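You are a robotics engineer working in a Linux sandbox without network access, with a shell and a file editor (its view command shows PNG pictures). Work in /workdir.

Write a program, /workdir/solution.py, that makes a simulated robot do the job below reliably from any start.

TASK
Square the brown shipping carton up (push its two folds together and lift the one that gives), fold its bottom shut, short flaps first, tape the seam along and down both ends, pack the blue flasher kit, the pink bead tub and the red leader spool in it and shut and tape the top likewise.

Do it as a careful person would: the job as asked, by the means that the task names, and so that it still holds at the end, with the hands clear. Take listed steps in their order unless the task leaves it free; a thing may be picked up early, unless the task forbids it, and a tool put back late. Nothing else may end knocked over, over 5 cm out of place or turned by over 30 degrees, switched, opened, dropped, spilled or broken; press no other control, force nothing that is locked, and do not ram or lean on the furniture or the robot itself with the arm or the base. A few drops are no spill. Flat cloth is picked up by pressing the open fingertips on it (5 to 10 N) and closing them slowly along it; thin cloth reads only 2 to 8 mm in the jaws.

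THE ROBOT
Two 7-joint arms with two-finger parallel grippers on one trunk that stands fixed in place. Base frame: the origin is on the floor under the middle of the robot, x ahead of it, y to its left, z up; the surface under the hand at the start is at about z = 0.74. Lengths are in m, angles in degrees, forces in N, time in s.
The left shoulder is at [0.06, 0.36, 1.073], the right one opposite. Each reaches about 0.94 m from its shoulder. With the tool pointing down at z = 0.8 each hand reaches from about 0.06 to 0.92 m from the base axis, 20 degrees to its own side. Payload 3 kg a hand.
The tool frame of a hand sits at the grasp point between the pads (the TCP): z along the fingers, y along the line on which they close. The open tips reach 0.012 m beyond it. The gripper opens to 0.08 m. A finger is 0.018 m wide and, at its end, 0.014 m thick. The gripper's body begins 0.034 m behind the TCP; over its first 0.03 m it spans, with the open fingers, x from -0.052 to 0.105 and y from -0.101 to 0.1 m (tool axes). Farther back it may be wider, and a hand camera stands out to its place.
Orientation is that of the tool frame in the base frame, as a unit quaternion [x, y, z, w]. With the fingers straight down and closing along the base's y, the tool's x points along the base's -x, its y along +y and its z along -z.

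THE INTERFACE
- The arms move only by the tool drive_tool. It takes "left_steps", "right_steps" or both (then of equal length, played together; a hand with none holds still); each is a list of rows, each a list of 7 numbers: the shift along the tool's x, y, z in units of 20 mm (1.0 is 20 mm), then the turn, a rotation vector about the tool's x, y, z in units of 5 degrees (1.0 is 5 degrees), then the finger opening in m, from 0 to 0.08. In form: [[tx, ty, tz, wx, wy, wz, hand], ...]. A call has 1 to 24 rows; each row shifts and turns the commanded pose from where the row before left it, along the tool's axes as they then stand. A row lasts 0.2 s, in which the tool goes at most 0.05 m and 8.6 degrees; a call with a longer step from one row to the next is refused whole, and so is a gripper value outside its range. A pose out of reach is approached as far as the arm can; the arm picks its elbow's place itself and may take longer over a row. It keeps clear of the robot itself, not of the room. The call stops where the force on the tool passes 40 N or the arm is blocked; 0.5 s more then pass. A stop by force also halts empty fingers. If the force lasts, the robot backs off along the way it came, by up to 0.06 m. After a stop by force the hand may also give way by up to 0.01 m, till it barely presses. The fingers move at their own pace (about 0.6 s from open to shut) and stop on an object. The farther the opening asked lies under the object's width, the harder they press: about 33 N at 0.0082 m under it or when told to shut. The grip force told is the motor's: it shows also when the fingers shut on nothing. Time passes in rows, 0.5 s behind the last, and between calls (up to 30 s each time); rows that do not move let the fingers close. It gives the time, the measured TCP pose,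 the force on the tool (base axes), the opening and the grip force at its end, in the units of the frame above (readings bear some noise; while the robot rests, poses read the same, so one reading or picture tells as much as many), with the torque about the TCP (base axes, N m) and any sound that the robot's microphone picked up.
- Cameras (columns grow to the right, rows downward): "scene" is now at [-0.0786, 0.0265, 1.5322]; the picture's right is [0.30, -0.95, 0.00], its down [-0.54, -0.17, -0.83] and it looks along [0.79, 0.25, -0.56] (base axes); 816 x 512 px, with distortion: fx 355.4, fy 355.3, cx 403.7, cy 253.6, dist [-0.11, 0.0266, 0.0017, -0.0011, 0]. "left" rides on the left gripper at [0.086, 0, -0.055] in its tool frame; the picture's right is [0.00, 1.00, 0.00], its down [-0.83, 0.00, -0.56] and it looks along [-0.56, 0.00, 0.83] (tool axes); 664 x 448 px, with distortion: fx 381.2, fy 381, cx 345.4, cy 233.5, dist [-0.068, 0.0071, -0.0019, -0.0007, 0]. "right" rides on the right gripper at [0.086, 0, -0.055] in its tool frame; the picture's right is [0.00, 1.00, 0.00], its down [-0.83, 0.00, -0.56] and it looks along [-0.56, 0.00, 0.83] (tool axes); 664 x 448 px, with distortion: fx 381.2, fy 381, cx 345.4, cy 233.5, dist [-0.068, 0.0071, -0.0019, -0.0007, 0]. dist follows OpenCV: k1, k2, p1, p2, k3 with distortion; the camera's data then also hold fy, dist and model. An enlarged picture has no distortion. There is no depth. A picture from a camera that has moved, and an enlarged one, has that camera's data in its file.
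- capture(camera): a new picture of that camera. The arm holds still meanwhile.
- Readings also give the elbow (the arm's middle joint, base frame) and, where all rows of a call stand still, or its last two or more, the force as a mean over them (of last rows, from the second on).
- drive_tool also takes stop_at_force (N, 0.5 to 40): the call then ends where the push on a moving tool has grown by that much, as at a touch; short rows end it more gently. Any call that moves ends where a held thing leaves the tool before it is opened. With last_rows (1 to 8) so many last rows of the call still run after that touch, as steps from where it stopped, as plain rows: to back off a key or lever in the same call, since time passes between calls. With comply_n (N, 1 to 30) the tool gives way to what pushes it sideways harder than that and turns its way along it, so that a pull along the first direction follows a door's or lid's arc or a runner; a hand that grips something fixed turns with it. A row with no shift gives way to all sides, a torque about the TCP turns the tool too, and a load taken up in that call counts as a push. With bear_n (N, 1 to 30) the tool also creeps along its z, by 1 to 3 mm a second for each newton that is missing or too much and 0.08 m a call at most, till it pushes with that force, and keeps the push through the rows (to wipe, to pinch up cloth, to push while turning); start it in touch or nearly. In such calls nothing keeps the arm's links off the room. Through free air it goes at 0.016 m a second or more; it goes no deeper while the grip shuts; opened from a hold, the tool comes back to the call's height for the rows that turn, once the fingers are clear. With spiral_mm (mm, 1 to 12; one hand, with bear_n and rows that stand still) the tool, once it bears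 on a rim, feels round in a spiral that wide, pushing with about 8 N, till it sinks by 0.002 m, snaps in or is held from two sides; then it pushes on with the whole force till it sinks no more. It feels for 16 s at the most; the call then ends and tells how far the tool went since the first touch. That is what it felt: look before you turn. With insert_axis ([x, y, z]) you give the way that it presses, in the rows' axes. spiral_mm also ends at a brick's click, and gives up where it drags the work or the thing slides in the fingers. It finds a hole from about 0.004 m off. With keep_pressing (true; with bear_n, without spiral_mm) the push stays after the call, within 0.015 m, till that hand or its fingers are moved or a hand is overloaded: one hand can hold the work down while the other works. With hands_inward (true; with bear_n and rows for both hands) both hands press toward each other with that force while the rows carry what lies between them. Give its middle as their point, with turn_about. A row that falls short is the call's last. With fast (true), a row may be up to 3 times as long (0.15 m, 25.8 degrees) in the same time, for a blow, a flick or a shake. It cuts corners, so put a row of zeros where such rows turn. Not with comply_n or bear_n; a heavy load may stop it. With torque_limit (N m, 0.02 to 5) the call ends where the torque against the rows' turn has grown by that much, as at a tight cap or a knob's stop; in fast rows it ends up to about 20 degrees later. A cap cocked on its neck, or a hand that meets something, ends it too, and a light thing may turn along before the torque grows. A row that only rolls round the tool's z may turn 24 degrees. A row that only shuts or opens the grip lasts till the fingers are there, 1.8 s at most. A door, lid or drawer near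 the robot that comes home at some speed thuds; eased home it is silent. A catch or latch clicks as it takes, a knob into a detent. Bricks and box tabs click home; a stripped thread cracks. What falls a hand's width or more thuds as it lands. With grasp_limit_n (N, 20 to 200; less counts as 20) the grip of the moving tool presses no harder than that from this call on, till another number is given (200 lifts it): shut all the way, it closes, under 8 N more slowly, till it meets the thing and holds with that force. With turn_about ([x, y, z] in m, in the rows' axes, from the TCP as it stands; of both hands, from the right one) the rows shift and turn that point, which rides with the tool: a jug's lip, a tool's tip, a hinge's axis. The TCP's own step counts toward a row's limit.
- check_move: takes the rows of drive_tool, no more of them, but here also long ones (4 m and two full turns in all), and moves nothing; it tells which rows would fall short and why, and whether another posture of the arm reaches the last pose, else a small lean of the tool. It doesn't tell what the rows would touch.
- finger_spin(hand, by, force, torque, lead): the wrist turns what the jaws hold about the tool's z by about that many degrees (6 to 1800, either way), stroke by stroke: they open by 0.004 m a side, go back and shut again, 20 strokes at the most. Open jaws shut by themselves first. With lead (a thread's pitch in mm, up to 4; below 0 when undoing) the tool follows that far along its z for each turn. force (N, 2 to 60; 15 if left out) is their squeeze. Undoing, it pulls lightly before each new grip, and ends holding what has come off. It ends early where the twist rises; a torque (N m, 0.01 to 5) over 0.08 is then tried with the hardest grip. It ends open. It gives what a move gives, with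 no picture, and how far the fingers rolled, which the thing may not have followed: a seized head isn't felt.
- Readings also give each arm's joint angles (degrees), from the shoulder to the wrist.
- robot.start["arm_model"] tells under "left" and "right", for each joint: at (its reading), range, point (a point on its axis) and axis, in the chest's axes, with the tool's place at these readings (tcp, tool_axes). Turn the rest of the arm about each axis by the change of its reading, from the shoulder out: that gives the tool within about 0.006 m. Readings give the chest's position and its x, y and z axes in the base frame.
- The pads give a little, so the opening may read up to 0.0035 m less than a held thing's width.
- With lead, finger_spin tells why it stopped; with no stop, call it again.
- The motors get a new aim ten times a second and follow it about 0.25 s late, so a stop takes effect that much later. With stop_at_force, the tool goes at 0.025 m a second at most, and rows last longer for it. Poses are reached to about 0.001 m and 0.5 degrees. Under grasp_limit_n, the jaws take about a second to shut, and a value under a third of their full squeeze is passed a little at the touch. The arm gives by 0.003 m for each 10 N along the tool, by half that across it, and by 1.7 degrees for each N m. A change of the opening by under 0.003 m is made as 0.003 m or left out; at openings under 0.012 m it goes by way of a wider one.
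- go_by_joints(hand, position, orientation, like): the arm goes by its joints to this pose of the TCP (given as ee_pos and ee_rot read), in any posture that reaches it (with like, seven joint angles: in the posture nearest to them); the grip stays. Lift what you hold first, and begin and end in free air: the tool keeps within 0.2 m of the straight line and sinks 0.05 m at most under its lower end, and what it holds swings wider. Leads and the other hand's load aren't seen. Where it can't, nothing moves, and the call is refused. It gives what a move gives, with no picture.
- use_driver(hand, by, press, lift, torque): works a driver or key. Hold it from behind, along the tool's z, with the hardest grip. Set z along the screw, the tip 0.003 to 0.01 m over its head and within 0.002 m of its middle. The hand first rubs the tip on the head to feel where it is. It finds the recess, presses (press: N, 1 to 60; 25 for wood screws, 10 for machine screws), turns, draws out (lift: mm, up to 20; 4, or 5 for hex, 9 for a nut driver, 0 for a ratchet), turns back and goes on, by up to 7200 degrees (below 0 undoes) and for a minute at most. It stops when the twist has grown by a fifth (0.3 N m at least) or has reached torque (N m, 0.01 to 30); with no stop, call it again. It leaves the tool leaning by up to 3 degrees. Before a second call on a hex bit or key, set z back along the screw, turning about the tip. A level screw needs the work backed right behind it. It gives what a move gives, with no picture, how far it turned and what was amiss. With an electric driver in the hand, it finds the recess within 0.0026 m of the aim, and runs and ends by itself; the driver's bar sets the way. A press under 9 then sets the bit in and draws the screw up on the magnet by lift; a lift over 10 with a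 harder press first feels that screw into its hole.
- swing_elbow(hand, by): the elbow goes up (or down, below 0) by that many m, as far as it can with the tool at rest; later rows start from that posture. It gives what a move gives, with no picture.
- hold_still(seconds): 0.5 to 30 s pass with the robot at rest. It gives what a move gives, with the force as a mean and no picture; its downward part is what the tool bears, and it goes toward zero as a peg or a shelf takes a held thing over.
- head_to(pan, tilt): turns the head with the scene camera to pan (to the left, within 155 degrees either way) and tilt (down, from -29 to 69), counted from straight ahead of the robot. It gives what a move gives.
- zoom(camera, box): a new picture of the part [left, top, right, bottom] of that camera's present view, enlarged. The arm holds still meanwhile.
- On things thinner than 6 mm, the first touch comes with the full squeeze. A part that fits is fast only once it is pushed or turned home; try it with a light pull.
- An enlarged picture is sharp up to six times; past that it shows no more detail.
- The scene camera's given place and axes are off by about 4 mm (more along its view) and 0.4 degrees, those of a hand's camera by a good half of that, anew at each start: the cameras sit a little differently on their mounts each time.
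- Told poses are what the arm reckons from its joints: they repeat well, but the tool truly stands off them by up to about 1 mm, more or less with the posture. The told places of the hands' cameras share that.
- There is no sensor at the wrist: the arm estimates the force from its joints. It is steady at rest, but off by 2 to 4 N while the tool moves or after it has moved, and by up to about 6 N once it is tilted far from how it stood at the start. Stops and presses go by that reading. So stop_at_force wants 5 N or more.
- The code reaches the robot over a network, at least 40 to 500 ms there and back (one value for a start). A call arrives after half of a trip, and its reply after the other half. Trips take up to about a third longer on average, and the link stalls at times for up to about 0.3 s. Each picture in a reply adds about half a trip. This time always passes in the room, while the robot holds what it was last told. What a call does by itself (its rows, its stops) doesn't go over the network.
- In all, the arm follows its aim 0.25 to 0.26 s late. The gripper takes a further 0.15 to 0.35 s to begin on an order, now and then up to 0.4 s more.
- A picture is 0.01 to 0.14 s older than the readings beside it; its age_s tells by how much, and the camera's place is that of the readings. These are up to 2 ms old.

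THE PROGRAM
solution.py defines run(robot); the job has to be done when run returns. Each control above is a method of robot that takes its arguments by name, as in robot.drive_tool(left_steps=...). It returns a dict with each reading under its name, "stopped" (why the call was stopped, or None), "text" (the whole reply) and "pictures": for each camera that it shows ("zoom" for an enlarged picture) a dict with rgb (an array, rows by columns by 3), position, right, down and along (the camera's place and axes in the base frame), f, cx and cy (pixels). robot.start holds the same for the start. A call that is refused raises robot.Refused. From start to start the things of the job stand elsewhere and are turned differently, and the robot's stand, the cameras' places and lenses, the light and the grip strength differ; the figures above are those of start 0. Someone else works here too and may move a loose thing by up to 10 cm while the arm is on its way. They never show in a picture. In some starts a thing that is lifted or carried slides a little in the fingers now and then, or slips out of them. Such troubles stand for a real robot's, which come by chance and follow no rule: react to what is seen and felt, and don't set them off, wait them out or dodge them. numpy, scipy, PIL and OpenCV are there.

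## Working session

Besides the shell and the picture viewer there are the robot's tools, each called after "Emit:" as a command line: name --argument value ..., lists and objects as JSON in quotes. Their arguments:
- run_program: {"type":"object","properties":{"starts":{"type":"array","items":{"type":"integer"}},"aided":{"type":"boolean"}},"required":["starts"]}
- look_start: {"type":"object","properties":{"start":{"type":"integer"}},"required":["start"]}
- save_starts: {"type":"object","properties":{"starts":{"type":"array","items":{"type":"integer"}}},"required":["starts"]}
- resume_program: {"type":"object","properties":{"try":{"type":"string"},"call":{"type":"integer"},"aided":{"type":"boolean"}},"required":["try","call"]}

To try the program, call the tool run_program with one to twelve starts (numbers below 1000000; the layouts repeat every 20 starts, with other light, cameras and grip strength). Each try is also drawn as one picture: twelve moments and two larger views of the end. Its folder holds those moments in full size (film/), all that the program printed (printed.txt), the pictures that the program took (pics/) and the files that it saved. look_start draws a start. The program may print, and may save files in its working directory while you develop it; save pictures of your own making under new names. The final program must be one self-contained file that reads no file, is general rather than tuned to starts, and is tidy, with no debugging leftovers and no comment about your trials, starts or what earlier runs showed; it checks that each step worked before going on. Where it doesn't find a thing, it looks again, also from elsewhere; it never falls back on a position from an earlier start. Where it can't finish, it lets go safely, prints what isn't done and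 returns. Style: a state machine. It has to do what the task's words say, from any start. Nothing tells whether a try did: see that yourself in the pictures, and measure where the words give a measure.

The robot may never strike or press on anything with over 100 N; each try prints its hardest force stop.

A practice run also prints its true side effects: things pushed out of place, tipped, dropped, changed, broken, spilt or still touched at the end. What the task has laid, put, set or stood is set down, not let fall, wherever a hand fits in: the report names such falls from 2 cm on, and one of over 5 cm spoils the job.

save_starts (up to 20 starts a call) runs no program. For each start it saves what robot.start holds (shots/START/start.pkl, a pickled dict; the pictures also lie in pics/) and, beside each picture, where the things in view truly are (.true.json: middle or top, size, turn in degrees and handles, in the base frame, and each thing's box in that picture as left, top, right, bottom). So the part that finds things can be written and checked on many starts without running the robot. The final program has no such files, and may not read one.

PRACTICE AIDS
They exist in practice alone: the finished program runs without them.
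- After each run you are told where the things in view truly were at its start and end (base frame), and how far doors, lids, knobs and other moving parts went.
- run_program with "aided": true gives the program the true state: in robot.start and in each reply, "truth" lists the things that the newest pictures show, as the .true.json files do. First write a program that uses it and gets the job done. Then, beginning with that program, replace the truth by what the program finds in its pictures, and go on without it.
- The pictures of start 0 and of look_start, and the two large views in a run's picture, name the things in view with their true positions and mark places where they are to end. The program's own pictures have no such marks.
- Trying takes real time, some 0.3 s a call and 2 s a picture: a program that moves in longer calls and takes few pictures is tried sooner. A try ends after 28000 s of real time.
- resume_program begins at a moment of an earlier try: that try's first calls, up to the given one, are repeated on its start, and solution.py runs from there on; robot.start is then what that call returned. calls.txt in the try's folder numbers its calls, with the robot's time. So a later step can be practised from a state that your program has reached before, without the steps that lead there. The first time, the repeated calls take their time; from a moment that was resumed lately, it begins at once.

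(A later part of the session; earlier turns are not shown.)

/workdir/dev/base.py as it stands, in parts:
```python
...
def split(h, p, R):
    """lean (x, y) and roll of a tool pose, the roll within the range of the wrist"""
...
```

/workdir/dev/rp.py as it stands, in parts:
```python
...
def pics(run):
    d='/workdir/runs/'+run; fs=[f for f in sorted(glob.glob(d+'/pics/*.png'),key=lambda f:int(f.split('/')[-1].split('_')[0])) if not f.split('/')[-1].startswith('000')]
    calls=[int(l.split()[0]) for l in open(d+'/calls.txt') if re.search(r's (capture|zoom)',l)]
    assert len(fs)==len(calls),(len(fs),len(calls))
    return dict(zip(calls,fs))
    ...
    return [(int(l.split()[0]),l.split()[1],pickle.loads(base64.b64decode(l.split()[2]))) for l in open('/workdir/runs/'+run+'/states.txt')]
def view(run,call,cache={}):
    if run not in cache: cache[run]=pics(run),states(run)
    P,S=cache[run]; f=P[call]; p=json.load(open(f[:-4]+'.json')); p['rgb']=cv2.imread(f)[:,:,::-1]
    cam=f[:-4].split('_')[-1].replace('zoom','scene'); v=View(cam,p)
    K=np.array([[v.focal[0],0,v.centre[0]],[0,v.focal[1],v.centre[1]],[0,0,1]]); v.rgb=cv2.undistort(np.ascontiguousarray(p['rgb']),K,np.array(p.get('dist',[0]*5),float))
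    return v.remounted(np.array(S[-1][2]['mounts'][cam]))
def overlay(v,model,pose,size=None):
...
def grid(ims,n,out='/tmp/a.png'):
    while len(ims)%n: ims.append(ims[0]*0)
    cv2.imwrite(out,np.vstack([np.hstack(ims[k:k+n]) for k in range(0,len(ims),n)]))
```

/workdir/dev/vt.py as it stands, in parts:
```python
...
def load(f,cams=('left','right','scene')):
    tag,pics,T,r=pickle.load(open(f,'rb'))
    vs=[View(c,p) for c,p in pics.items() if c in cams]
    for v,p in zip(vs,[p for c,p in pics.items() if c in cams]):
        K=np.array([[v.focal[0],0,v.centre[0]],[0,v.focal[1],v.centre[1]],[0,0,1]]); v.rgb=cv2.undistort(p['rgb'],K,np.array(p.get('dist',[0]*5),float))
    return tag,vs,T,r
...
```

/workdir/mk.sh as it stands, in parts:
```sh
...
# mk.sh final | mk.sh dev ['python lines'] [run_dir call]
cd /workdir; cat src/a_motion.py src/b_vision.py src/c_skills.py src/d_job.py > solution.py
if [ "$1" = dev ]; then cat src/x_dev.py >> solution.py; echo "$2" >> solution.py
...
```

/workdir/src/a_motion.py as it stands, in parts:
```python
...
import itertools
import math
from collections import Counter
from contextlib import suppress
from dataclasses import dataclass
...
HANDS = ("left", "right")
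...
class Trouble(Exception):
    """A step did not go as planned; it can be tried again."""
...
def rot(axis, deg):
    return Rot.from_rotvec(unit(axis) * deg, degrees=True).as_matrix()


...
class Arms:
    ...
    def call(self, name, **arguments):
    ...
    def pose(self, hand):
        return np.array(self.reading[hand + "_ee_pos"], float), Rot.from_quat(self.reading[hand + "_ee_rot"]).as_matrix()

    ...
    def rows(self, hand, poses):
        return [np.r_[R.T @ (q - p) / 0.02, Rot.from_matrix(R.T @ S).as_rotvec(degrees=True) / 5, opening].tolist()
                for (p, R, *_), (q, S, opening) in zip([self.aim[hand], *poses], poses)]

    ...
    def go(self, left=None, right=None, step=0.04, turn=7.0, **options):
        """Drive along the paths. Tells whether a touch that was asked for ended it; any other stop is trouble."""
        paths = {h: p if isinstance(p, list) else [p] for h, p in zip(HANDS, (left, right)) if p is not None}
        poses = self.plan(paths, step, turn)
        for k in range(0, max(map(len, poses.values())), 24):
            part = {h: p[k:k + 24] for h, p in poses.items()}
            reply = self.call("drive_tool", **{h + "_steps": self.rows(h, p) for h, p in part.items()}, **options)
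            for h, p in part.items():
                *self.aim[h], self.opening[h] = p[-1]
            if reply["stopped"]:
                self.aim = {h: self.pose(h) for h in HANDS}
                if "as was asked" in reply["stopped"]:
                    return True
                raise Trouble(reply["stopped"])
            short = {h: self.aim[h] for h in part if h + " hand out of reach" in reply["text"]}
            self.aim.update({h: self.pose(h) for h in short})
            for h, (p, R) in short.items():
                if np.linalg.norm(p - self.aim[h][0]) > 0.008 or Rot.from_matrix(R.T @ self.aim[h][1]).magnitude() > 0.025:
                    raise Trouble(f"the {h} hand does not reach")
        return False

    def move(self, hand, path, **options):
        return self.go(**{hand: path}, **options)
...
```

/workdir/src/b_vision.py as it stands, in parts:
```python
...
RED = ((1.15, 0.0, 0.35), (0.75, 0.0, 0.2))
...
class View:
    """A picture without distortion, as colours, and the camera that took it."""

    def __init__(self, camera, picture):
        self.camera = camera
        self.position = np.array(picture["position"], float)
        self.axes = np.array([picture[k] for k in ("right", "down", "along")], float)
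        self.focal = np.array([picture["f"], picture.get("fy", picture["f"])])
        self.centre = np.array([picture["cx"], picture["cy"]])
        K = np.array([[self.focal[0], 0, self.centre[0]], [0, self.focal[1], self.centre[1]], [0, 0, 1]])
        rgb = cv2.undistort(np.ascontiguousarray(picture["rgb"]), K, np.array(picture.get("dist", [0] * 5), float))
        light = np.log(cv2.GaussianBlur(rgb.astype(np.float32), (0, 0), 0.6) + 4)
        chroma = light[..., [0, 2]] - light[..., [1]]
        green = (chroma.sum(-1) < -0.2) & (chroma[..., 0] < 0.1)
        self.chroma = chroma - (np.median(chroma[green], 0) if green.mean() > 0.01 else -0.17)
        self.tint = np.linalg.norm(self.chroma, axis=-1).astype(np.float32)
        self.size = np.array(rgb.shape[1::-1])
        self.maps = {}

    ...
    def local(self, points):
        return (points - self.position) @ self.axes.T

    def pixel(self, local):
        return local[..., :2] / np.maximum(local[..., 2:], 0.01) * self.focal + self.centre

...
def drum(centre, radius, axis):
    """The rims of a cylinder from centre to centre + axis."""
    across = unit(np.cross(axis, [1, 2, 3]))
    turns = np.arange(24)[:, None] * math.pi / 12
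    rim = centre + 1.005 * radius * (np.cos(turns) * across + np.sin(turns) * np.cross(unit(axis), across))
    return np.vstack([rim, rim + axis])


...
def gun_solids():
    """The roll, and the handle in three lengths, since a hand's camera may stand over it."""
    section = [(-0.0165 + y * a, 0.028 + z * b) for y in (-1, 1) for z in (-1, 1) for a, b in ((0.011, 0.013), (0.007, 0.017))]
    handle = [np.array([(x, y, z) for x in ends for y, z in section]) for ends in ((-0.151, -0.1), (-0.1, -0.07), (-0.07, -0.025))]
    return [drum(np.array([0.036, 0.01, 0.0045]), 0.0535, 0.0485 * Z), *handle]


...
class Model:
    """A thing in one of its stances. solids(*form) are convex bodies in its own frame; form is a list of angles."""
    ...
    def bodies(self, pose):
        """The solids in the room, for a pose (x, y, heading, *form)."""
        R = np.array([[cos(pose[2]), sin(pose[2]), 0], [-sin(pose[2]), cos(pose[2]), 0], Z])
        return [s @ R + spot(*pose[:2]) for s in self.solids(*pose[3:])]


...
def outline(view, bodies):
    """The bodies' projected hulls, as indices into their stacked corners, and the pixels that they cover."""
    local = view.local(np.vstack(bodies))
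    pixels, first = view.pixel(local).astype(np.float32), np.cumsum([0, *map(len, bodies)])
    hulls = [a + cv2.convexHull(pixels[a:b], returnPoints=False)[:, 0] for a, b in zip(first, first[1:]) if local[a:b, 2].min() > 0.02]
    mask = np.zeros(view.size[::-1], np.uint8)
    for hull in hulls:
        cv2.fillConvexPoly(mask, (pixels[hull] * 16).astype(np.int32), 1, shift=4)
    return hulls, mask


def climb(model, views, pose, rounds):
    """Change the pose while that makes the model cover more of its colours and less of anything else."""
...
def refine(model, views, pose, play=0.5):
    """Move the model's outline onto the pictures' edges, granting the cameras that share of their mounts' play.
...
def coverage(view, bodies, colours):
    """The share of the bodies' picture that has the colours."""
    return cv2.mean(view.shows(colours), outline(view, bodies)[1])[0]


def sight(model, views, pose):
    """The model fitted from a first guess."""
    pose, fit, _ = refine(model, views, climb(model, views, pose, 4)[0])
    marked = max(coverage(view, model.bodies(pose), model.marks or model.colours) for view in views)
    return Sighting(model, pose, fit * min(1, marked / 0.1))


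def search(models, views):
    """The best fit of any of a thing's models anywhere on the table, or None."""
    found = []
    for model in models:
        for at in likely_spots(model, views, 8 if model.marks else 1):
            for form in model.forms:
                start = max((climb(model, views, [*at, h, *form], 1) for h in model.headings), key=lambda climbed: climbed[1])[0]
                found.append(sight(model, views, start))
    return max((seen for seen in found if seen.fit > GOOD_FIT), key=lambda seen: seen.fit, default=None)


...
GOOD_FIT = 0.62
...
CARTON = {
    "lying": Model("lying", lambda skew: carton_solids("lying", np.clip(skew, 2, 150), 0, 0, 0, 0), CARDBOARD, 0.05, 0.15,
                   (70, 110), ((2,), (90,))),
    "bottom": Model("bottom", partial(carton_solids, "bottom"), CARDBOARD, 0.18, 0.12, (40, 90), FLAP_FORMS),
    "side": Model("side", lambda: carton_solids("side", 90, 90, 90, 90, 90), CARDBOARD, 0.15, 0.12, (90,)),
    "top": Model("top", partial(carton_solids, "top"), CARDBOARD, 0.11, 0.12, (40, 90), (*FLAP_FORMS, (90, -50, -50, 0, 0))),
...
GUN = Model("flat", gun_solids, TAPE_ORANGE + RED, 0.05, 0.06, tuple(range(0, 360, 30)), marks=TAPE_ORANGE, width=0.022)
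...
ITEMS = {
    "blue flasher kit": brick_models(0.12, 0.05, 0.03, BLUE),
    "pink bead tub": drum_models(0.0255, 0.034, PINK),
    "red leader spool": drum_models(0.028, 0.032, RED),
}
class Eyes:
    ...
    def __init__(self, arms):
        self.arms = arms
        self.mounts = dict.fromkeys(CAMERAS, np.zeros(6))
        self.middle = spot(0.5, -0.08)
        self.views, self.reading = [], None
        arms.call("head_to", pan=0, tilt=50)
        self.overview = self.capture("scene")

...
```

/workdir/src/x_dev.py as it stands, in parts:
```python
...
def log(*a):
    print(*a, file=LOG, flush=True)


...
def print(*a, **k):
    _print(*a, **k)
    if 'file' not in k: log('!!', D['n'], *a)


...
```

View /tmp/a.png

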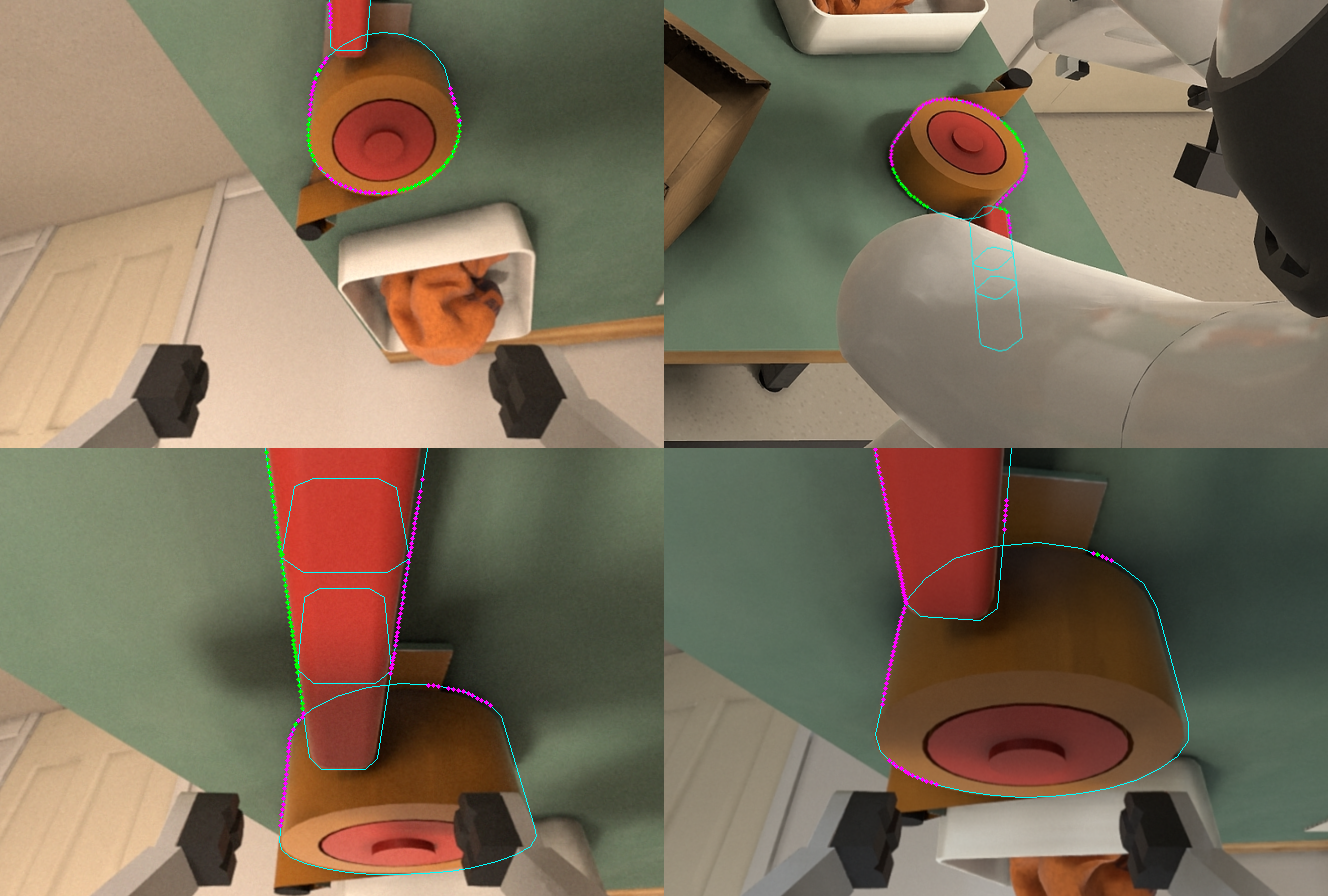

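```bash
cd /workdir; python3 - <<'EOF'
import re
s=open('src/b_vision.py').read()
s=s.replace('''    def __init__(self, camera, picture):
        self.camera = camera''','''    def __init__(self, camera, picture, shrink=1):
        self.camera = camera''')
s=s.replace('''        light = np.log(cv2.GaussianBlur''','''        rgb = cv2.resize(rgb, None, fx=1 / shrink, fy=1 / shrink, interpolation=cv2.INTER_AREA)
        self.focal, self.centre = self.focal / shrink, (self.centre + 0.5) / shrink - 0.5
        light = np.log(cv2.GaussianBlur''')
open('src/b_vision.py','w').write(s)
s=open('dev/rp.py').read()
s=s.replace("def view(run,call,cache={}):","def view(run,call,shrink=1,cache={}):").replace("v=View(cam,p)","v=View(cam,p,shrink)")
s=s.replace("K=np.array([[v.focal[0],0,v.centre[0]],[0,v.focal[1],v.centre[1]],[0,0,1]]); v.rgb=cv2.undistort(np.ascontiguousarray(p['rgb']),K,np.array(p.get('dist',[0]*5),float))",
"K=np.array([[p['f'],0,p['cx']],[0,p.get('fy',p['f']),p['cy']],[0,0,1]]); v.rgb=cv2.resize(cv2.undistort(np.ascontiguousarray(p['rgb']),K,np.array(p.get('dist',[0]*5),float)),tuple(v.size),interpolation=cv2.INTER_AREA)")
s+='''
def closes(run):
    """(call, model, true pose) of the close looks in a run's log."""
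    out=[]; lines=open('/workdir/runs/'+run+'/log.txt').read().split('\\n'); k=0; state=''
    for l in lines:
        if l.startswith('--'): state=l.split()[1]
        if l.startswith('  close'):
            m=re.match(r'  close (\\d+) (\\D+?) \\[(.*?)\\]',l); p=np.array(m[3].split(),float); best=None
            for n,c,y in re.findall(r'(kit|tub|spool|gun)\\[(.*?)\\] y(-?\\d+)',l):
                c=np.array(c.split(','),float); d=np.linalg.norm(c[:2]*1000-p[:2])
                if not best or d<best[0]: best=d,n,np.array([*c[:2],float(y)])
            if not best: continue
            M=GUN if best[1]=='gun' else [x for n,ms in ITEMS.items() if n.endswith(best[1]) for x in ms if x.stance==m[2]][0]
            out.append((int(m[1]),best[1],M,best[2]))
    return out
'''
open('dev/rp.py','w').write(s)
EOF
cd dev; cat > g2.py <<'EOF'
from rp import *
for r in sys.argv[1:]:
  for c,n,M,t in closes(r):
    s='%s %d %s'%(r[4:],c,n)
    for sh in (1,2,3,4):
        v=view(r,c,sh); g=sight(M,[v],t+[0.004,-0.003,3]); e=rot(Z,-t[2])[:2,:2]@(g.pose[:2]-t[:2])*1000
        s+=' | %.2f %s %.1f'%(g.fit,e,g.pose[2]-t[2])
    print(s)
EOF
python3 g2.py 073_start13 073_start0
```

```text
start13 12 gun | 0.59 [-10.6   0.4] 0.0 | 0.52 [-2.5  1.1] 0.5 | 0.73 [-1.1  0.7] 0.1 | 0.77 [-1.4  0.5] -0.0
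start13 214 gun | 0.65 [22.2 -0.7] -0.2 | 0.79 [15.6 -1. ] -0.3 | 0.79 [24.6 -1.8] -0.7 | 0.78 [ 8.7 -0.3] 0.0
start13 241 gun | 0.64 [22.5 -0.4] -0.1 | 0.77 [ 9.3 -0.2] -0.0 | 0.80 [15.9 -0.8] -0.4 | 0.77 [12.3 -0.5] -0.2
start13 361 kit | 0.96 [-0.1  2.3] -0.6 | 0.92 [-0.1  2.3] -0.6 | 0.89 [-0.2  2.2] -0.6 | 0.86 [-0.1  2.2] -0.5
start13 381 tub | 0.75 [ 1.3 -3.1] -5.3 | 0.71 [ 1.5 -2.7] -7.3 | 0.73 [ 1.5 -2.5] -6.0 | 0.85 [ 1.5 -2.2] 9.0
start13 401 spool | 0.95 [ 1.7 -2.2] 2.2 | 0.91 [ 1.6 -2.5] 1.5 | 0.89 [ 1.4 -3.1] 2.4 | 0.82 [ 1.5 -2.7] 6.1
start13 492 gun | 0.62 [19.3  0.2] 0.0 | 0.75 [9.  0.3] 0.1 | 0.80 [22.2 -1.3] -0.7 | 0.81 [2.8 0.9] 0.5
start13 561 gun | 0.63 [23.2  0.3] -0.3 | 0.77 [12.9 -0. ] -0.5 | 0.80 [16.4 -0.2] -0.6 | 0.83 [3. 1.] 0.0
start0 13 gun | 0.61 [-12.2  -1.4] -0.4 | 0.61 [-11.9   0.5] 0.9 | 0.64 [-6.3 -0.7] 0.1 | 0.81 [-5.2 -1.2] -0.3
start0 150 gun | 0.63 [17.1 -1.7] 0.1 | 0.81 [18.6 -2.8] -0.4 | 0.87 [ 3.6 -1.3] 0.4 | 0.83 [ 4.3 -1.3] 0.4
start0 269 gun | 0.38 [14.5 -1.1] -0.2 | 0.46 [16.4 -0. ] 0.6 | 0.67 [ 2.1 -0.7] -0.2 | 0.73 [ 2.8 -0.6] -0.2
start0 276 gun | 0.36 [ 6.5 -1.1] -0.3 | 0.45 [18.5 -0.1] 0.6 | 0.64 [ 1.8 -0.9] -0.2 | 0.75 [ 2.2 -0.9] -0.4
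start0 285 gun | 0.64 [20.7 -2.1] -0.3 | 0.84 [13.  -2.7] -0.6 | 0.72 [12.7 -1.9] -0.2 | 0.85 [ 3.7 -1.5] 0.0
```

```bash
cd /workdir/dev; cat > g3.py <<'EOF'
from rp import *
def red(r=0.0335,z=0.053):
    return [drum(np.array([0.036, 0.01, z]), r, 0.001 * Z), *gun_solids()[1:]]
G=Model('flat',red,RED,0.05,0.06)
ims=[]
for r in sys.argv[1:]:
  for c,n,M,t in closes(r):
    s='%s %d %s'%(r[4:],c,n)
    if n=='gun': M=G
    for sh,off in ((1,[0.004,-0.003,3]),(2,[0.004,-0.003,3]),(2,[-0.012,0.003,-3]),(2,[0.02,0,0])):
        v=view(r,c,sh); p=climb(M,[v],t+off,5)[0]; e=rot(Z,-t[2])[:2,:2]@(p[:2]-t[:2])*1000
        s+=' | %.2f %s %.1f'%(coverage(v,M.bodies(p),M.colours),e,p[2]-t[2])
    print(s)
    if c in(12,214,381,150,269,401): ims.append(overlay(view(r,c),M,t))
grid(ims,3)
EOF
python3 g3.py 073_start13 073_start0
```

```text
start13 12 gun | 0.78 [-29.5   4.1] 3.0 | 0.83 [-21.2   2.6] 1.5 | 0.80 [46.7 -6.1] -3.0 | 0.92 [-3.4  0.6] 0.0
start13 214 gun | 0.83 [25.   5.9] 3.0 | 0.83 [24.2  5.6] 3.0 | 0.86 [-17.6  -3.2] -2.2 | 0.91 [-0.6 -0.2] 0.0
start13 241 gun | 0.83 [25.9  6.2] 3.0 | 0.83 [25.9  6.2] 3.0 | 0.85 [-19.4  -3.9] -3.0 | 0.91 [-0.6 -0.2] 0.0
start13 361 kit | 0.81 [-0.2  2.3] 0.0 | 0.81 [-0.2  2.3] 0.0 | 0.82 [-0.5  2.1] -0.8 | 0.81 [-0.3  2.6] 0.0
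start13 381 tub | 0.90 [ 1.4 -2.4] -3.0 | 0.89 [ 1.4 -2.4] -7.5 | 0.89 [ 1.8 -2.4] 0.0 | 0.89 [ 1.6 -2.3] 6.8
start13 401 spool | 0.87 [ 1.3 -3. ] 3.0 | 0.87 [ 1.3 -3. ] 3.0 | 0.87 [ 1.4 -3.2] -3.0 | 0.87 [ 1.8 -2.8] 0.0
start13 492 gun | 0.83 [25.9  6.2] 3.0 | 0.83 [25.9  6.2] 3.0 | 0.85 [-19.4  -3.9] -3.0 | 0.91 [-0.6 -0.2] 0.0
start13 561 gun | 0.83 [29.5  7.5] 3.0 | 0.83 [29.5  7.5] 3.0 | 0.86 [-17.6  -3.2] -3.0 | 0.92 [1.2 0.4] 0.0
start0 13 gun | 0.85 [-20.5   0.8] 1.5 | 0.84 [-20.5   0.8] 1.5 | 0.89 [ 2.2 -5.8] -3.0 | 0.89 [ 1.1 -1.1] 0.0
start0 150 gun | 0.84 [18.9  3.7] 3.0 | 0.84 [18.9  3.7] 3.0 | 0.84 [-20.8  -5.4] -2.2 | 0.92 [-5.9 -2.1] 0.0
start0 269 gun | 0.94 [-0.5 -3.4] -3.0 | 0.94 [-0.5 -3.4] -3.0 | 0.95 [-0.4 -1. ] 0.0 | 0.96 [-2.3 -0.9] 0.0
start0 276 gun | 0.94 [-0.5 -3.4] -3.0 | 0.94 [-0.5 -3.4] -3.0 | 0.94 [ 0.2 -2.7] -2.2 | 0.96 [-2.3 -0.9] 0.0
start0 285 gun | 0.83 [20.6  4.3] 3.0 | 0.83 [20.6  4.3] 3.0 | 0.83 [-22.9  -5.1] -3.0 | 0.92 [-5.  -1.8] 0.0
```

View /tmp/a.png

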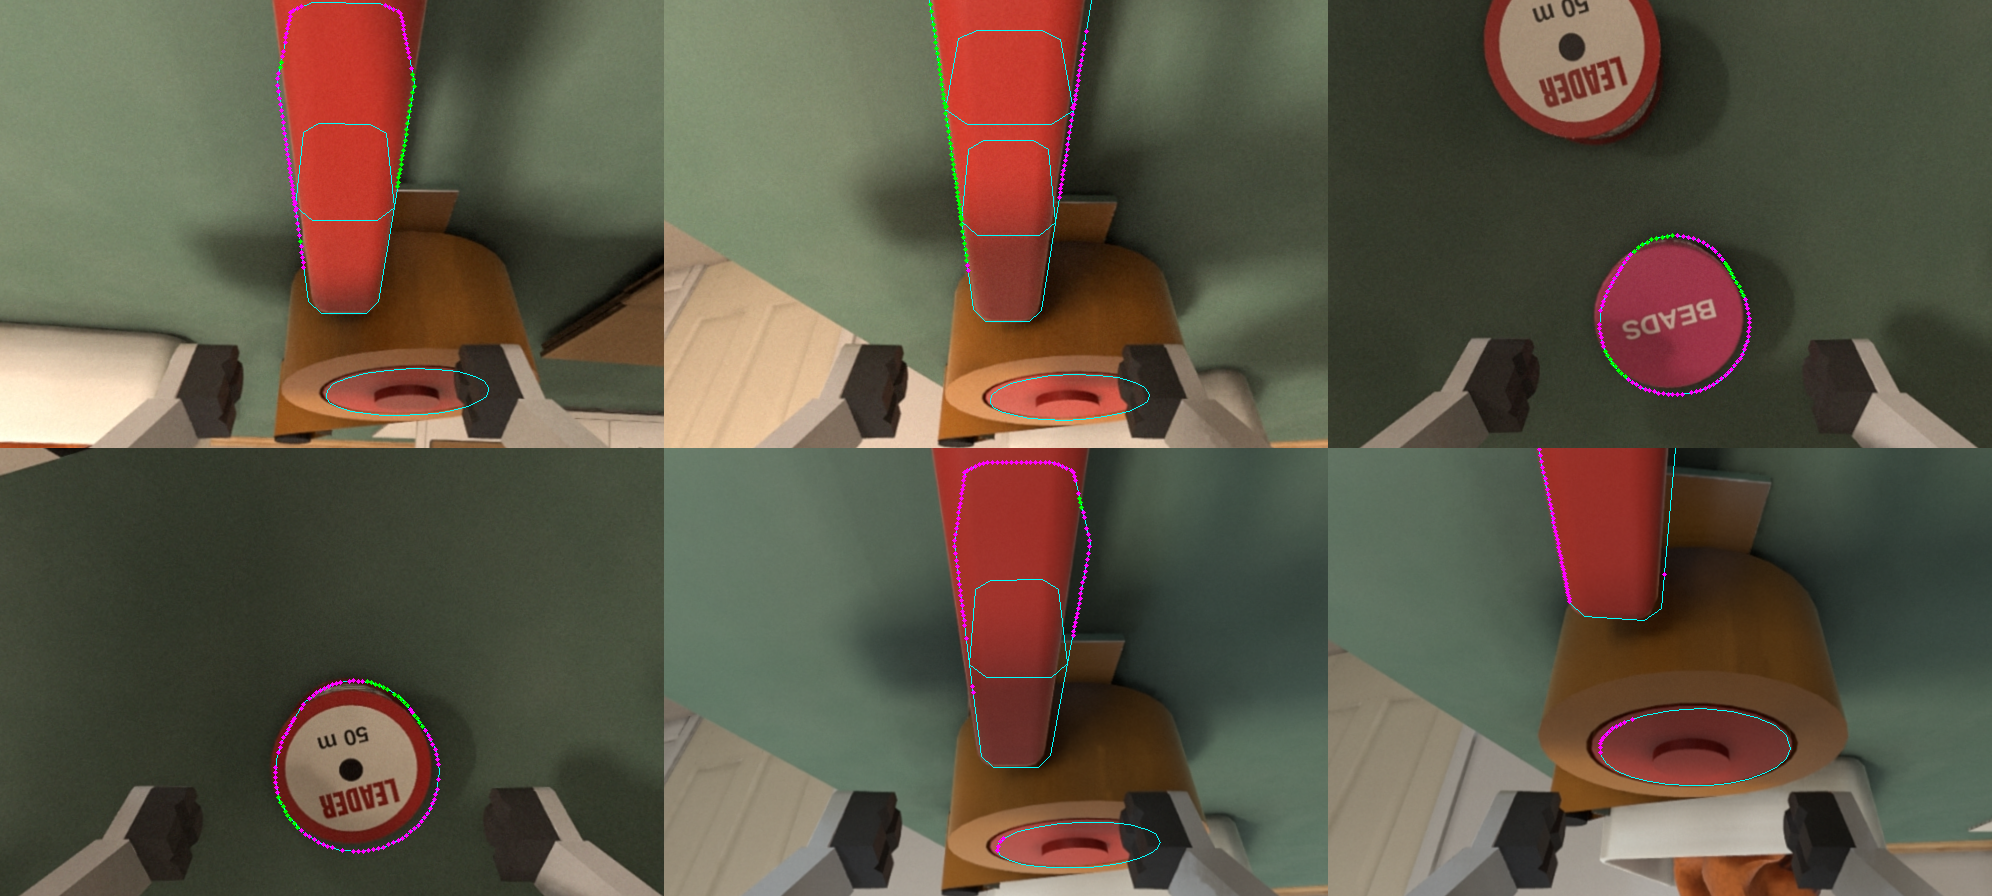

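```bash
cd /workdir/dev; python3 - <<'EOF'
from rp import *
np.set_printoptions(precision=3)
r='073_start0'; P=pics(r)
for c,f in P.items():
    if c>140 and 'right' in f:
        p=json.load(open(f[:-4]+'.json')); print(c,p['position'],p['along'],p['right'])
EOF
sed -n '196,206p;258,280p' ../runs/073_start0/calls.txt | cut -c1-200; grep "stop 197\|stop 278" ../runs/073_start0/log.txt
```

```text
144 [0.5094, -0.5476, 1.189] [0.0023, 0.6974, -0.7167] [-1.0, 0.0022, -0.0011]
147 [0.4034, -0.5996, 1.0135] [0.746, -0.2661, -0.6105] [0.3414, 0.9399, 0.0074]
150 [0.4041, -0.599, 0.8391] [0.7446, -0.265, -0.6126] [0.3389, 0.9408, 0.0049]
189 [0.4034, -0.5969, 1.0148] [0.7433, -0.2698, -0.6121] [0.3452, 0.9385, 0.0056]
195 [0.5093, -0.5471, 1.1894] [0.0061, 0.6969, -0.7172] [-1.0, 0.0061, -0.0025]
203 [0.5098, -0.5474, 1.1893] [0.0037, 0.6967, -0.7173] [-1.0, 0.0034, -0.0019]
211 [0.5093, -0.5475, 1.189] [0.0014, 0.6988, -0.7153] [-1.0, 0.0041, 0.0021]
219 [0.5098, -0.547, 1.1888] [-0.0015, 0.6983, -0.7159] [-1.0, 0.0008, 0.003]
227 [0.5093, -0.5472, 1.1887] [0.004, 0.6973, -0.7169] [-1.0, 0.0036, -0.0021]
235 [0.5092, -0.5471, 1.1888] [0.006, 0.6999, -0.7142] [-1.0, 0.0055, -0.003]
243 [0.5098, -0.5467, 1.1889] [0.0022, 0.6978, -0.7163] [-1.0, 0.0011, -0.002]
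251 [0.5093, -0.5469, 1.189] [0.0032, 0.6992, -0.7149] [-1.0, 0.0028, -0.0017]
259 [0.5095, -0.5472, 1.1889] [0.0034, 0.7, -0.7141] [-1.0, 0.004, -0.001]
266 [0.4317, -0.5966, 1.0235] [0.8088, -0.2221, -0.5446] [0.2594, 0.9658, -0.0086]
269 [0.445, -0.602, 0.8488] [0.8087, -0.2223, -0.5446] [0.2597, 0.9657, -0.0085]
273 [0.4312, -0.5961, 1.0231] [0.8089, -0.2221, -0.5445] [0.2597, 0.9657, -0.0081]
276 [0.4454, -0.6012, 0.8493] [0.8088, -0.222, -0.5446] [0.2595, 0.9657, -0.0083]
282 [0.4019, -0.5963, 1.0147] [0.7385, -0.2806, -0.613] [0.3544, 0.9351, -0.0013]
285 [0.4022, -0.5973, 0.8393] [0.7387, -0.2808, -0.6129] [0.3543, 0.9351, -0.0016]
296 [0.4909, -0.4412, 1.0154] [0.7815, 0.0969, -0.6164] [-0.12, 0.9928, 0.0041]
196 456.5 s zoom
197 463.7 s drive_tool
198 465.1 s drive_tool
199 467.2 s drive_tool
200 469.5 s go_by_joints
201 473.8 s go_by_joints
202 474.2 s capture
203 474.8 s capture
204 475.3 s zoom
205 482.5 s drive_tool
206 483.8 s drive_tool
258 611.0 s capture
259 611.6 s capture
260 612.2 s zoom
261 619.3 s drive_tool
262 620.8 s drive_tool
263 622.8 s drive_tool
264 625.1 s drive_tool
265 628.6 s drive_tool
266 629.0 s capture
267 629.5 s zoom
268 632.6 s drive_tool
269 633.0 s capture
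270 634.7 s drive_tool
271 636.8 s drive_tool
272 638.1 s drive_tool
273 638.5 s capture
274 639.2 s zoom
275 642.5 s drive_tool
276 642.9 s capture
277 644.3 s drive_tool
278 646.7 s drive_tool
279 648.2 s drive_tool
280 650.4 s drive_tool
  stop 197 turn_back:1251/slide:800/carry:775  ['left hand out of reach, approached as far as the arm can: row 23 (row 23: the arm is stretched; short by 0.007 m and 1.0 degrees)'] [2. 2. 0.] [-1. -0. -1.] [ 0.667 -0.155  0.988] [ 0.409 -0.297  0.989]
  stop 278 return_gun:1324/move_gun:1134/pick_gun:1130/take_gun:922/grasp:681 stopped in row 8 (right hand): the force on the tool changed by as much as was asked; the commanded pose now l [] [2. 1. 0.] [-4.  2.  1.] [ 0.614 -0.066  1.114] [ 0.544 -0.628  0.809]
```

```bash
cd /workdir; grep -rh "out of reach" runs/*/printed.txt runs/*/log.txt 2>/dev/null | grep -o "hand out of reach.*" | cut -c1-230 | sed 's/[0-9]\.[0-9]* m/X m/; s/[0-9]*\.[0-9]* degrees/Y/' | cut -c1-150 | sort | uniq -c | sort -rn | head -30; grep -n "" runs/073_start0/printed.txt | head -20
```

```text
      2 hand out of reach, approached as far as the arm can: row 18 (row 18: joint 7 at its end (1 is at the shoulder); short by X m and Y)']
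      1 hand out of reach, approached as far as the arm can: row 8 (row 8: the arm is stretched; short by X m and Y)'] [-2.4 -2.   2.8] [ 0.1 -0.2  2. ] [0.68
      1 hand out of reach, approached as far as the arm can: row 7 (row 7: the arm is stretched; short by X m and Y)\nright joints allow a turn about the tool
      1 hand out of reach, approached as far as the arm can: row 3 (row 3: the arm is stretched; short by X m and Y)'] [2.5 1.1 0.2] [-0.2  0.2 -0.2] [ 0.6635
      1 hand out of reach, approached as far as the arm can: row 3 (row 3: the arm is stretched; short by X m and Y)'] [ 1.5 -0.4 -0.2] [-1.3  0.6 -0.8] [ 0.6
      1 hand out of reach, approached as far as the arm can: row 3 (row 3: joint 7 at its end (1 is at the shoulder); short by X m and Y)']
      1 hand out of reach, approached as far as the arm can: row 23 (row 23: the arm is stretched; short by X m and Y)'] [2. 2. 0.] [-1. -0. -1.] [ 0.667 -0.1
      1 hand out of reach, approached as far as the arm can: row 23 (row 23: the arm is stretched; short by X m and Y)'] [2. 1. 1.] [-2.  1.  0.] [ 0.67  -0.1
      1 hand out of reach, approached as far as the arm can: row 23 (row 23: the arm is stretched; short by X m and Y)'] [2. 0. 1.] [-3.  0.  1.] [ 0.668 -0.1
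      1 hand out of reach, approached as far as the arm can: row 23 (row 23: the arm is stretched; short by X m and Y)'] [ 3. -0.  1.] [-1.  1. -0.] [ 0.669 -
      1 hand out of reach, approached as far as the arm can: row 23 (row 23: the arm is stretched; short by X m and Y)'] [ 3.  1. -1.] [-1.  1. -1.] [ 0.67  -
      1 hand out of reach, approached as far as the arm can: row 23 (row 23: the arm is stretched; short by X m and Y)'] [ 2. -0.  0.] [ 1.  0. -2.] [ 0.668 -
      1 hand out of reach, approached as far as the arm can: row 23 (row 23: the arm is stretched; short by X m and Y)'] [ 2.  1. -1.] [-2.  1. -1.] [ 0.668 -
      1 hand out of reach, approached as far as the arm can: row 23 (row 23: the arm is stretched; short by X m and Y)'] [ 1. -1. -1.] [ 0. -0. -1.] [ 0.668 -
      1 hand out of reach, approached as far as the arm can: row 23 (row 23: the arm is stretched; short by X m and Y)'] [ 1. -1.  1.] [ 1.  0. -0.] [ 0.669 -
      1 hand out of reach, approached as far as the arm can: row 2 (row 2: the arm is stretched; short by X m and Y)'] [2. 1. 1.] [ 0.  0. -0.] [ 0.672 -0.149
      1 hand out of reach, approached as far as the arm can: row 2 (row 2: the arm is stretched; short by X m and Y)'] [2. 1. 0.] [-1.  0.  0.] [ 0.672 -0.15 
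      1 hand out of reach, approached as far as the arm can: row 2 (row 2: the arm is stretched; short by X m and Y)'] [ 3.  0. -0.] [-1.  1. -0.] [ 0.67  -0.
      1 hand out of reach, approached as far as the arm can: row 2 (row 2: the arm is stretched; short by X m and Y)'] [ 2. -0.  1.] [-2. -1. -1.] [ 0.671 -0.
      1 hand out of reach, approached as far as the arm can: row 2 (row 2: the arm is stretched; short by X m and Y)'] [ 2. -0.  0.] [-1. -1. -1.] [ 0.671 -0.
      1 hand out of reach, approached as far as the arm can: row 2 (row 2: the arm is stretched; short by X m and Y)'] [ 2.  1. -2.] [-1.  0. -2.] [ 0.671 -0.
      1 hand out of reach, approached as far as the arm can: row 2 (row 2: the arm is stretched; short by X m and Y)'] [ 2.  1. -0.] [-1.  1. -2.] [ 0.67  -0.
      1 hand out of reach, approached as far as the arm can: row 2 (row 2: the arm is stretched; short by X m and Y)'] [ 2.  0. -1.] [-0.  1. -1.] [ 0.669 -0.
      1 hand out of reach, approached as far as the arm can: row 2 (row 2: the arm is stretched; short by X m and Y)'] [ 2.  0. -0.] [-0.  2. -1.] [ 0.67 -0.1
      1 hand out of reach, approached as far as the arm can: row 2 (row 2: joint 7 at its end (1 is at the shoulder); short by X m and Y)']
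      1 hand out of reach, approached as far as the arm can: row 16 (row 16: the arm is stretched; short by X m and Y)']
      1 hand out of reach, approached as far as the arm can: row 10 (row 10: the arm is stretched; short by X m and Y)
      1 hand out of reach, approached as far as the arm can: row 1'] [1.4 1.5 1.1] [-1.2 -1.  -1.1] [ 0.5196 -0.0772  1.0731] [ 0.5871 -0.4267  0.9173]
      1 hand out of reach, approached as far as the arm can: row 1 (row 1: joint 7 at its end (1 is at the shoulder); short by X m and Y)']
      1 hand out of reach, approached as far as the arm can: row 1
1:turn_back: the left hand does not reach
2:turn_back: the left hand does not reach
3:turn_back: the left hand does not reach
4:turn_back: the left hand does not reach
5:turn_back: the left hand does not reach
6:turn_back: the left hand does not reach
7:turn_back: the left hand does not reach
8:turn_back: the left hand does not reach
9:turn_back: the left hand does not reach
10:Giving up: turn_back keeps failing
11:return_gun: the thing is no longer where it was
12:return_gun: something is under the fingers
13:Not done: tape the bottom; pack the blue flasher kit; pack the pink bead tub; pack the red leader spool; fold the top shut; tape the top
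```

```bash
cd /workdir; python3 - <<'EOF'
s=open('src/a_motion.py').read()
old=s[s.index("        for k in range(0, max(map(len, poses.values())), 24):"):s.index("        return False\n\n    def move")]
new='''        while any(poses.values()):
            reply = self.call("drive_tool", **{h + "_steps": self.rows(h, p[:24]) for h, p in poses.items()}, **options)
            short = dict(re.findall(r"(left|right) hand out of reach.*?row (\\d+)", reply["text"]))
            count = min(map(int, short.values()), default=24)
            for h, p in poses.items():
                *self.aim[h], self.opening[h] = p[:count][-1]
                del p[:count]
            if reply["stopped"]:
                self.aim = {h: self.pose(h) for h in HANDS}
                if "as was asked" in reply["stopped"]:
                    return True
                raise Trouble(reply["stopped"])
            wanted = {h: self.aim[h] for h in short}
            self.aim.update({h: self.pose(h) for h in short})
            for h, (p, R) in wanted.items():
                if np.linalg.norm(p - self.aim[h][0]) > 0.008 or Rot.from_matrix(R.T @ self.aim[h][1]).magnitude() > 0.025:
                    raise Trouble(f"the {h} hand does not reach")
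'''
s=s.replace(old,new).replace("import math\n","import math\nimport re\n")
open('src/a_motion.py','w').write(s)
EOF
cd dev; cat > g4.py <<'EOF'
from rp import *
M=CARTON['bottom']; ims=[]
vs=[view('073_start13',c) for c in (86,87,88)]
for p in ([0.449,-0.145,90,90,0,2,72,24],[0.449,-0.145,90,90,0,2,65,66]):
    ims+=[overlay(v,M,p) for v in vs]
    q,fit,_=refine(M,vs,np.array(p,float)); print(q,fit,climb(M,vs,p,0)[1])
grid(ims,3)
EOF
python3 g4.py
```

```text
[ 0.4 -0.1 90.1 90.3  0.4  1.8 71.8 24.4] 0.8945386064030132 105367.47221305966
[ 0.4 -0.1 90.1 90.3  0.5  1.8 64.6 67. ] 0.8657487091222031 105748.82471549511
```

View /tmp/a.png

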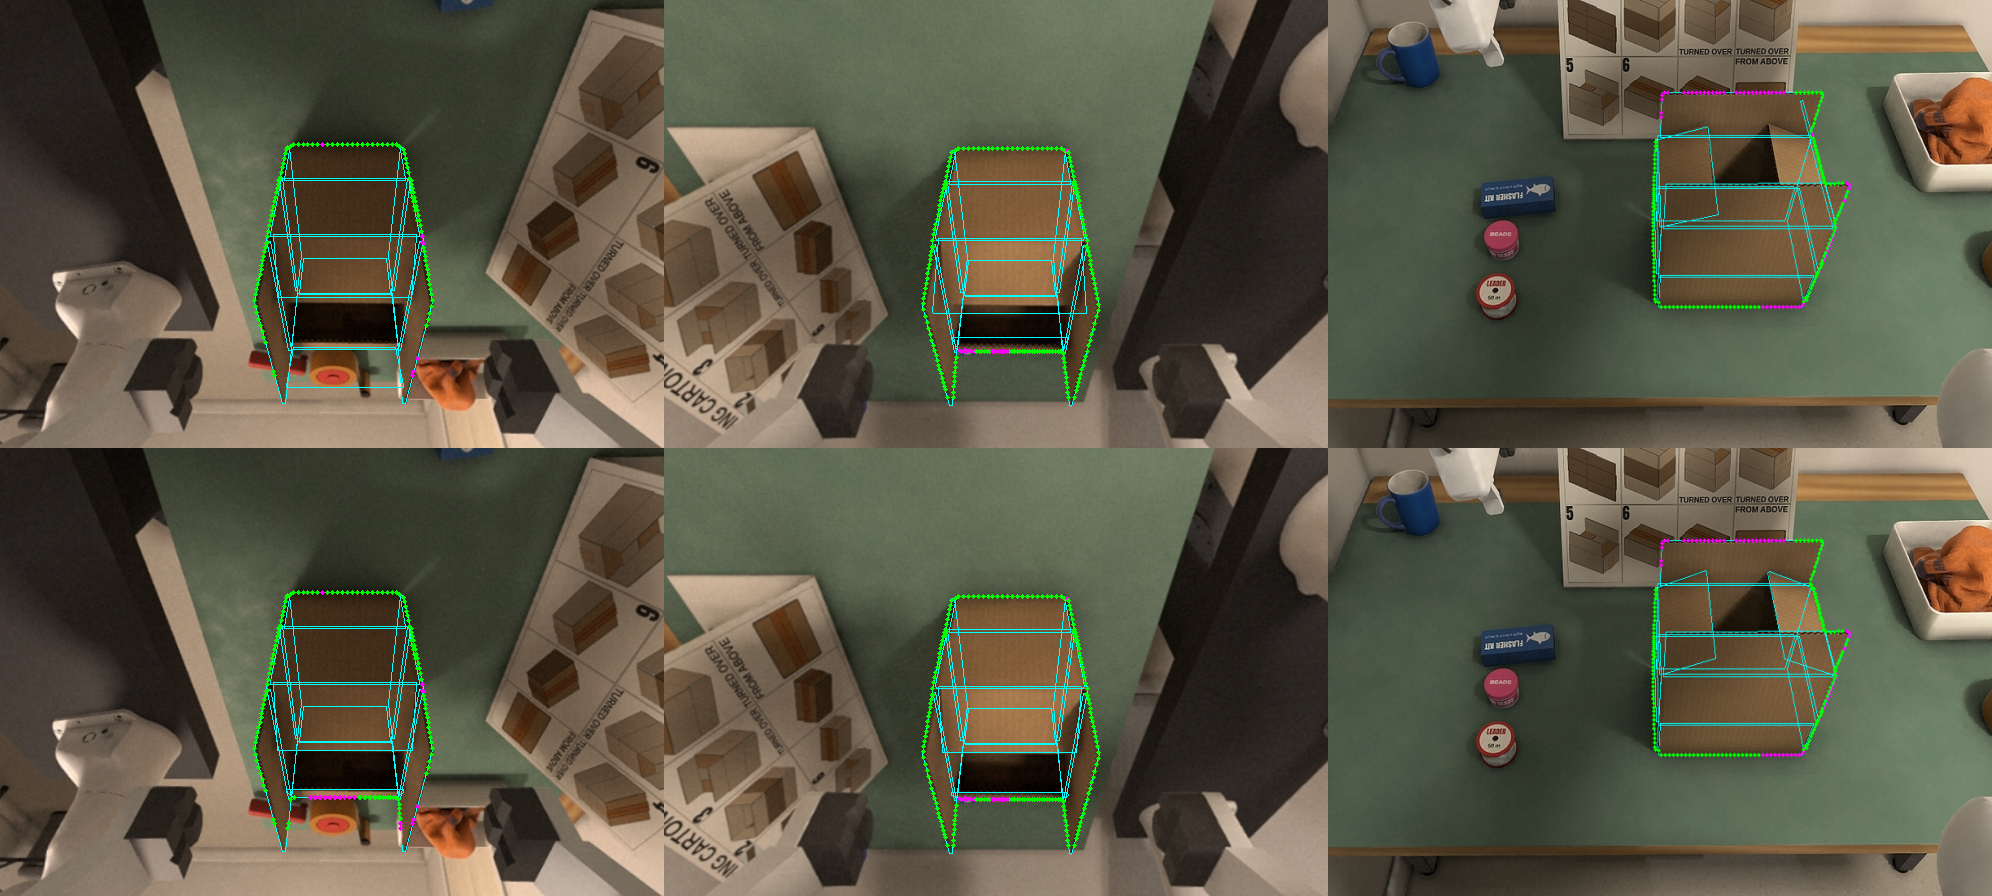

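```bash
cd /workdir; python3 - <<'EOF'
s=open('src/b_vision.py').read()
s=s.replace('''    return max((seen for seen in found if seen.fit > GOOD_FIT), key=lambda seen: seen.fit, default=None)
''','''    enough = max([GOOD_FIT, *(seen.fit - 0.06 for seen in found)])
    return max((seen for seen in found if seen.fit > enough), key=lambda seen: climb(seen.model, views, seen.pose, 0)[1], default=None)
''')
s=s.replace("np.maximum(local[..., 2:], 0.01)","np.maximum(local[..., 2:], 0.005)").replace("local[a:b, 2].min() > 0.02]","local[a:b, 2].min() > 0.005]")
open('src/b_vision.py','w').write(s)
EOF
cd dev; cat v14.py; python3 - <<'EOF'
from rp import *
for r,cs in (('073_start13',(75,88,101,127,153,181,194,302,315)),('073_start0',(78,91,104,132,145,196))):
    for c in cs:
        s=search([CARTON['bottom']],[view(r,k) for k in (c-2,c-1,c)]); print(c,s.pose*np.r_[1000,1000,np.ones(6)],'%.2f'%s.fit)
EOF
```

```text
from vt import *
EDGE=[.395,.295,.345,.395,.345,.345,.345,.395,.245,.245,.345,.245,.295,.245,.295,.295,.295,.245,.395,.245]
from multiprocessing import Pool
def one(d):
    n=int(d.split('start')[1]); out=[d]
    tag,vs,T,r=load(glob.glob(d+'/look_*first.pkl')[0]); s=search([CARTON['lying']],vs)
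    st=pickle.load(open(f'../shots/{n}/start.pkl','rb')); early=[View(c,p) for c,p in st['pictures'].items()]
    _,fit,m=refine(s.model,early+vs,s.pose,1.0); vs=[v.remounted(m[v.camera]) for v in vs]
    b=bare_table(vs+early); e=table_edge(vs); row=b[(GRID[:,0,0]>e+0.03)&(GRID[:,0,0]<e+0.25)].mean(0)>0.3
    out.append('edge %.3f/%.3f right %.2f cal %.2f'%(e,EDGE[n],GRID[0,np.argmax(row),1],fit))
    for k,ms in {**ITEMS,'red tape gun':[GUN]}.items():
        s=search(ms,vs); out.append('%s %s'%(k[-4:],s and '%s %s %.2f'%(s.model.stance[0],(s.pose[:2]-T[k]['centre'][:2])*1000,s.fit)))
    for f in sorted(glob.glob(d+'/look_*')):
        tag=f.split('look_')[1][4:-4]
        if tag not in('lying','bottom_open','bottom_back','lying_shut','top_empty','top_back','bottom_taped','top_taped'): continue
        tag,vs,T,r=load(f); vs=[v.remounted(m[v.camera]) for v in vs]; R={}
        for k in {'lying':('lying','bottom'),'bottom_open':('bottom','lying'),'bottom_back':('bottom','side'),'lying_shut':('side','bottom','top'),'top_empty':('top','side')}.get(tag,(stance(tag),)): R[k]=search([CARTON[k]],vs)
        s=R[stance(tag)]
        out.append('\n   %s '%tag+' '.join('%s %.2f'%(k,v.fit if v else 0) for k,v in R.items())+' %s'%(s and err(s.pose,truth(tag,T)))+(' gaps %s'%(np.array(tape_gaps(vs,s.place,HINGE[stance(tag)]))*1000) if 'back' in tag and s else ''))
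    return ' | '.join(out)
cv2.setNumThreads(1)
with Pool(2) as p: print('\n'.join(p.map(one,sorted(glob.glob('../runs/06[16]_*')))))
75 [ 448.7 -145.7   89.5   91.8    0.5    2.3   -1.7    1.8] 0.88
88 [ 449.1 -144.7   90.1   90.3    0.5    1.7   64.6   66. ] 0.87
101 [ 449.7 -143.8   90.2   90.6    0.4    1.7   64.9   65.9] 0.86
127 [ 450.1 -143.9   90.4   90.9    0.4    1.7   65.1   66.2] 0.87
153 [ 450.8 -143.5   90.4   91.3    0.4    1.7   64.2   66. ] 0.86
181 [ 465.6 -144.3   89.    91.9   54.3   51.5   86.5   89.8] 0.94
194 [ 425.6 -213.2   41.7   90.2   54.1   52.    89.3   89.1] 0.94
302 [ 426.7 -211.8   42.2   90.1   89.9   89.9   90.3   89.9] 0.90
315 [ 450.1 -147.    89.9   89.9   89.5   90.9   88.1   88.4] 0.90
78 [ 510.9 -162.4   89.9   90.3   -4.9    0.8    0.7    1.2] 0.89
91 [ 511.8 -162.6   90.5   90.1   -0.9    0.8   72.3   38.6] 0.92
104 [ 512.1 -162.8   90.6   90.4   -0.9    0.9   72.3   38.1] 0.92
132 [ 520.2 -164.    86.8   91.    52.7   50.8   91.8   88.8] 0.95
145 [ 526.4 -200.5   21.8   90.3   55.    51.8   89.8   90. ] 0.94
196 [ 528.2 -197.7   22.5   90.1   87.5   85.2   88.8   88. ] 0.92
```

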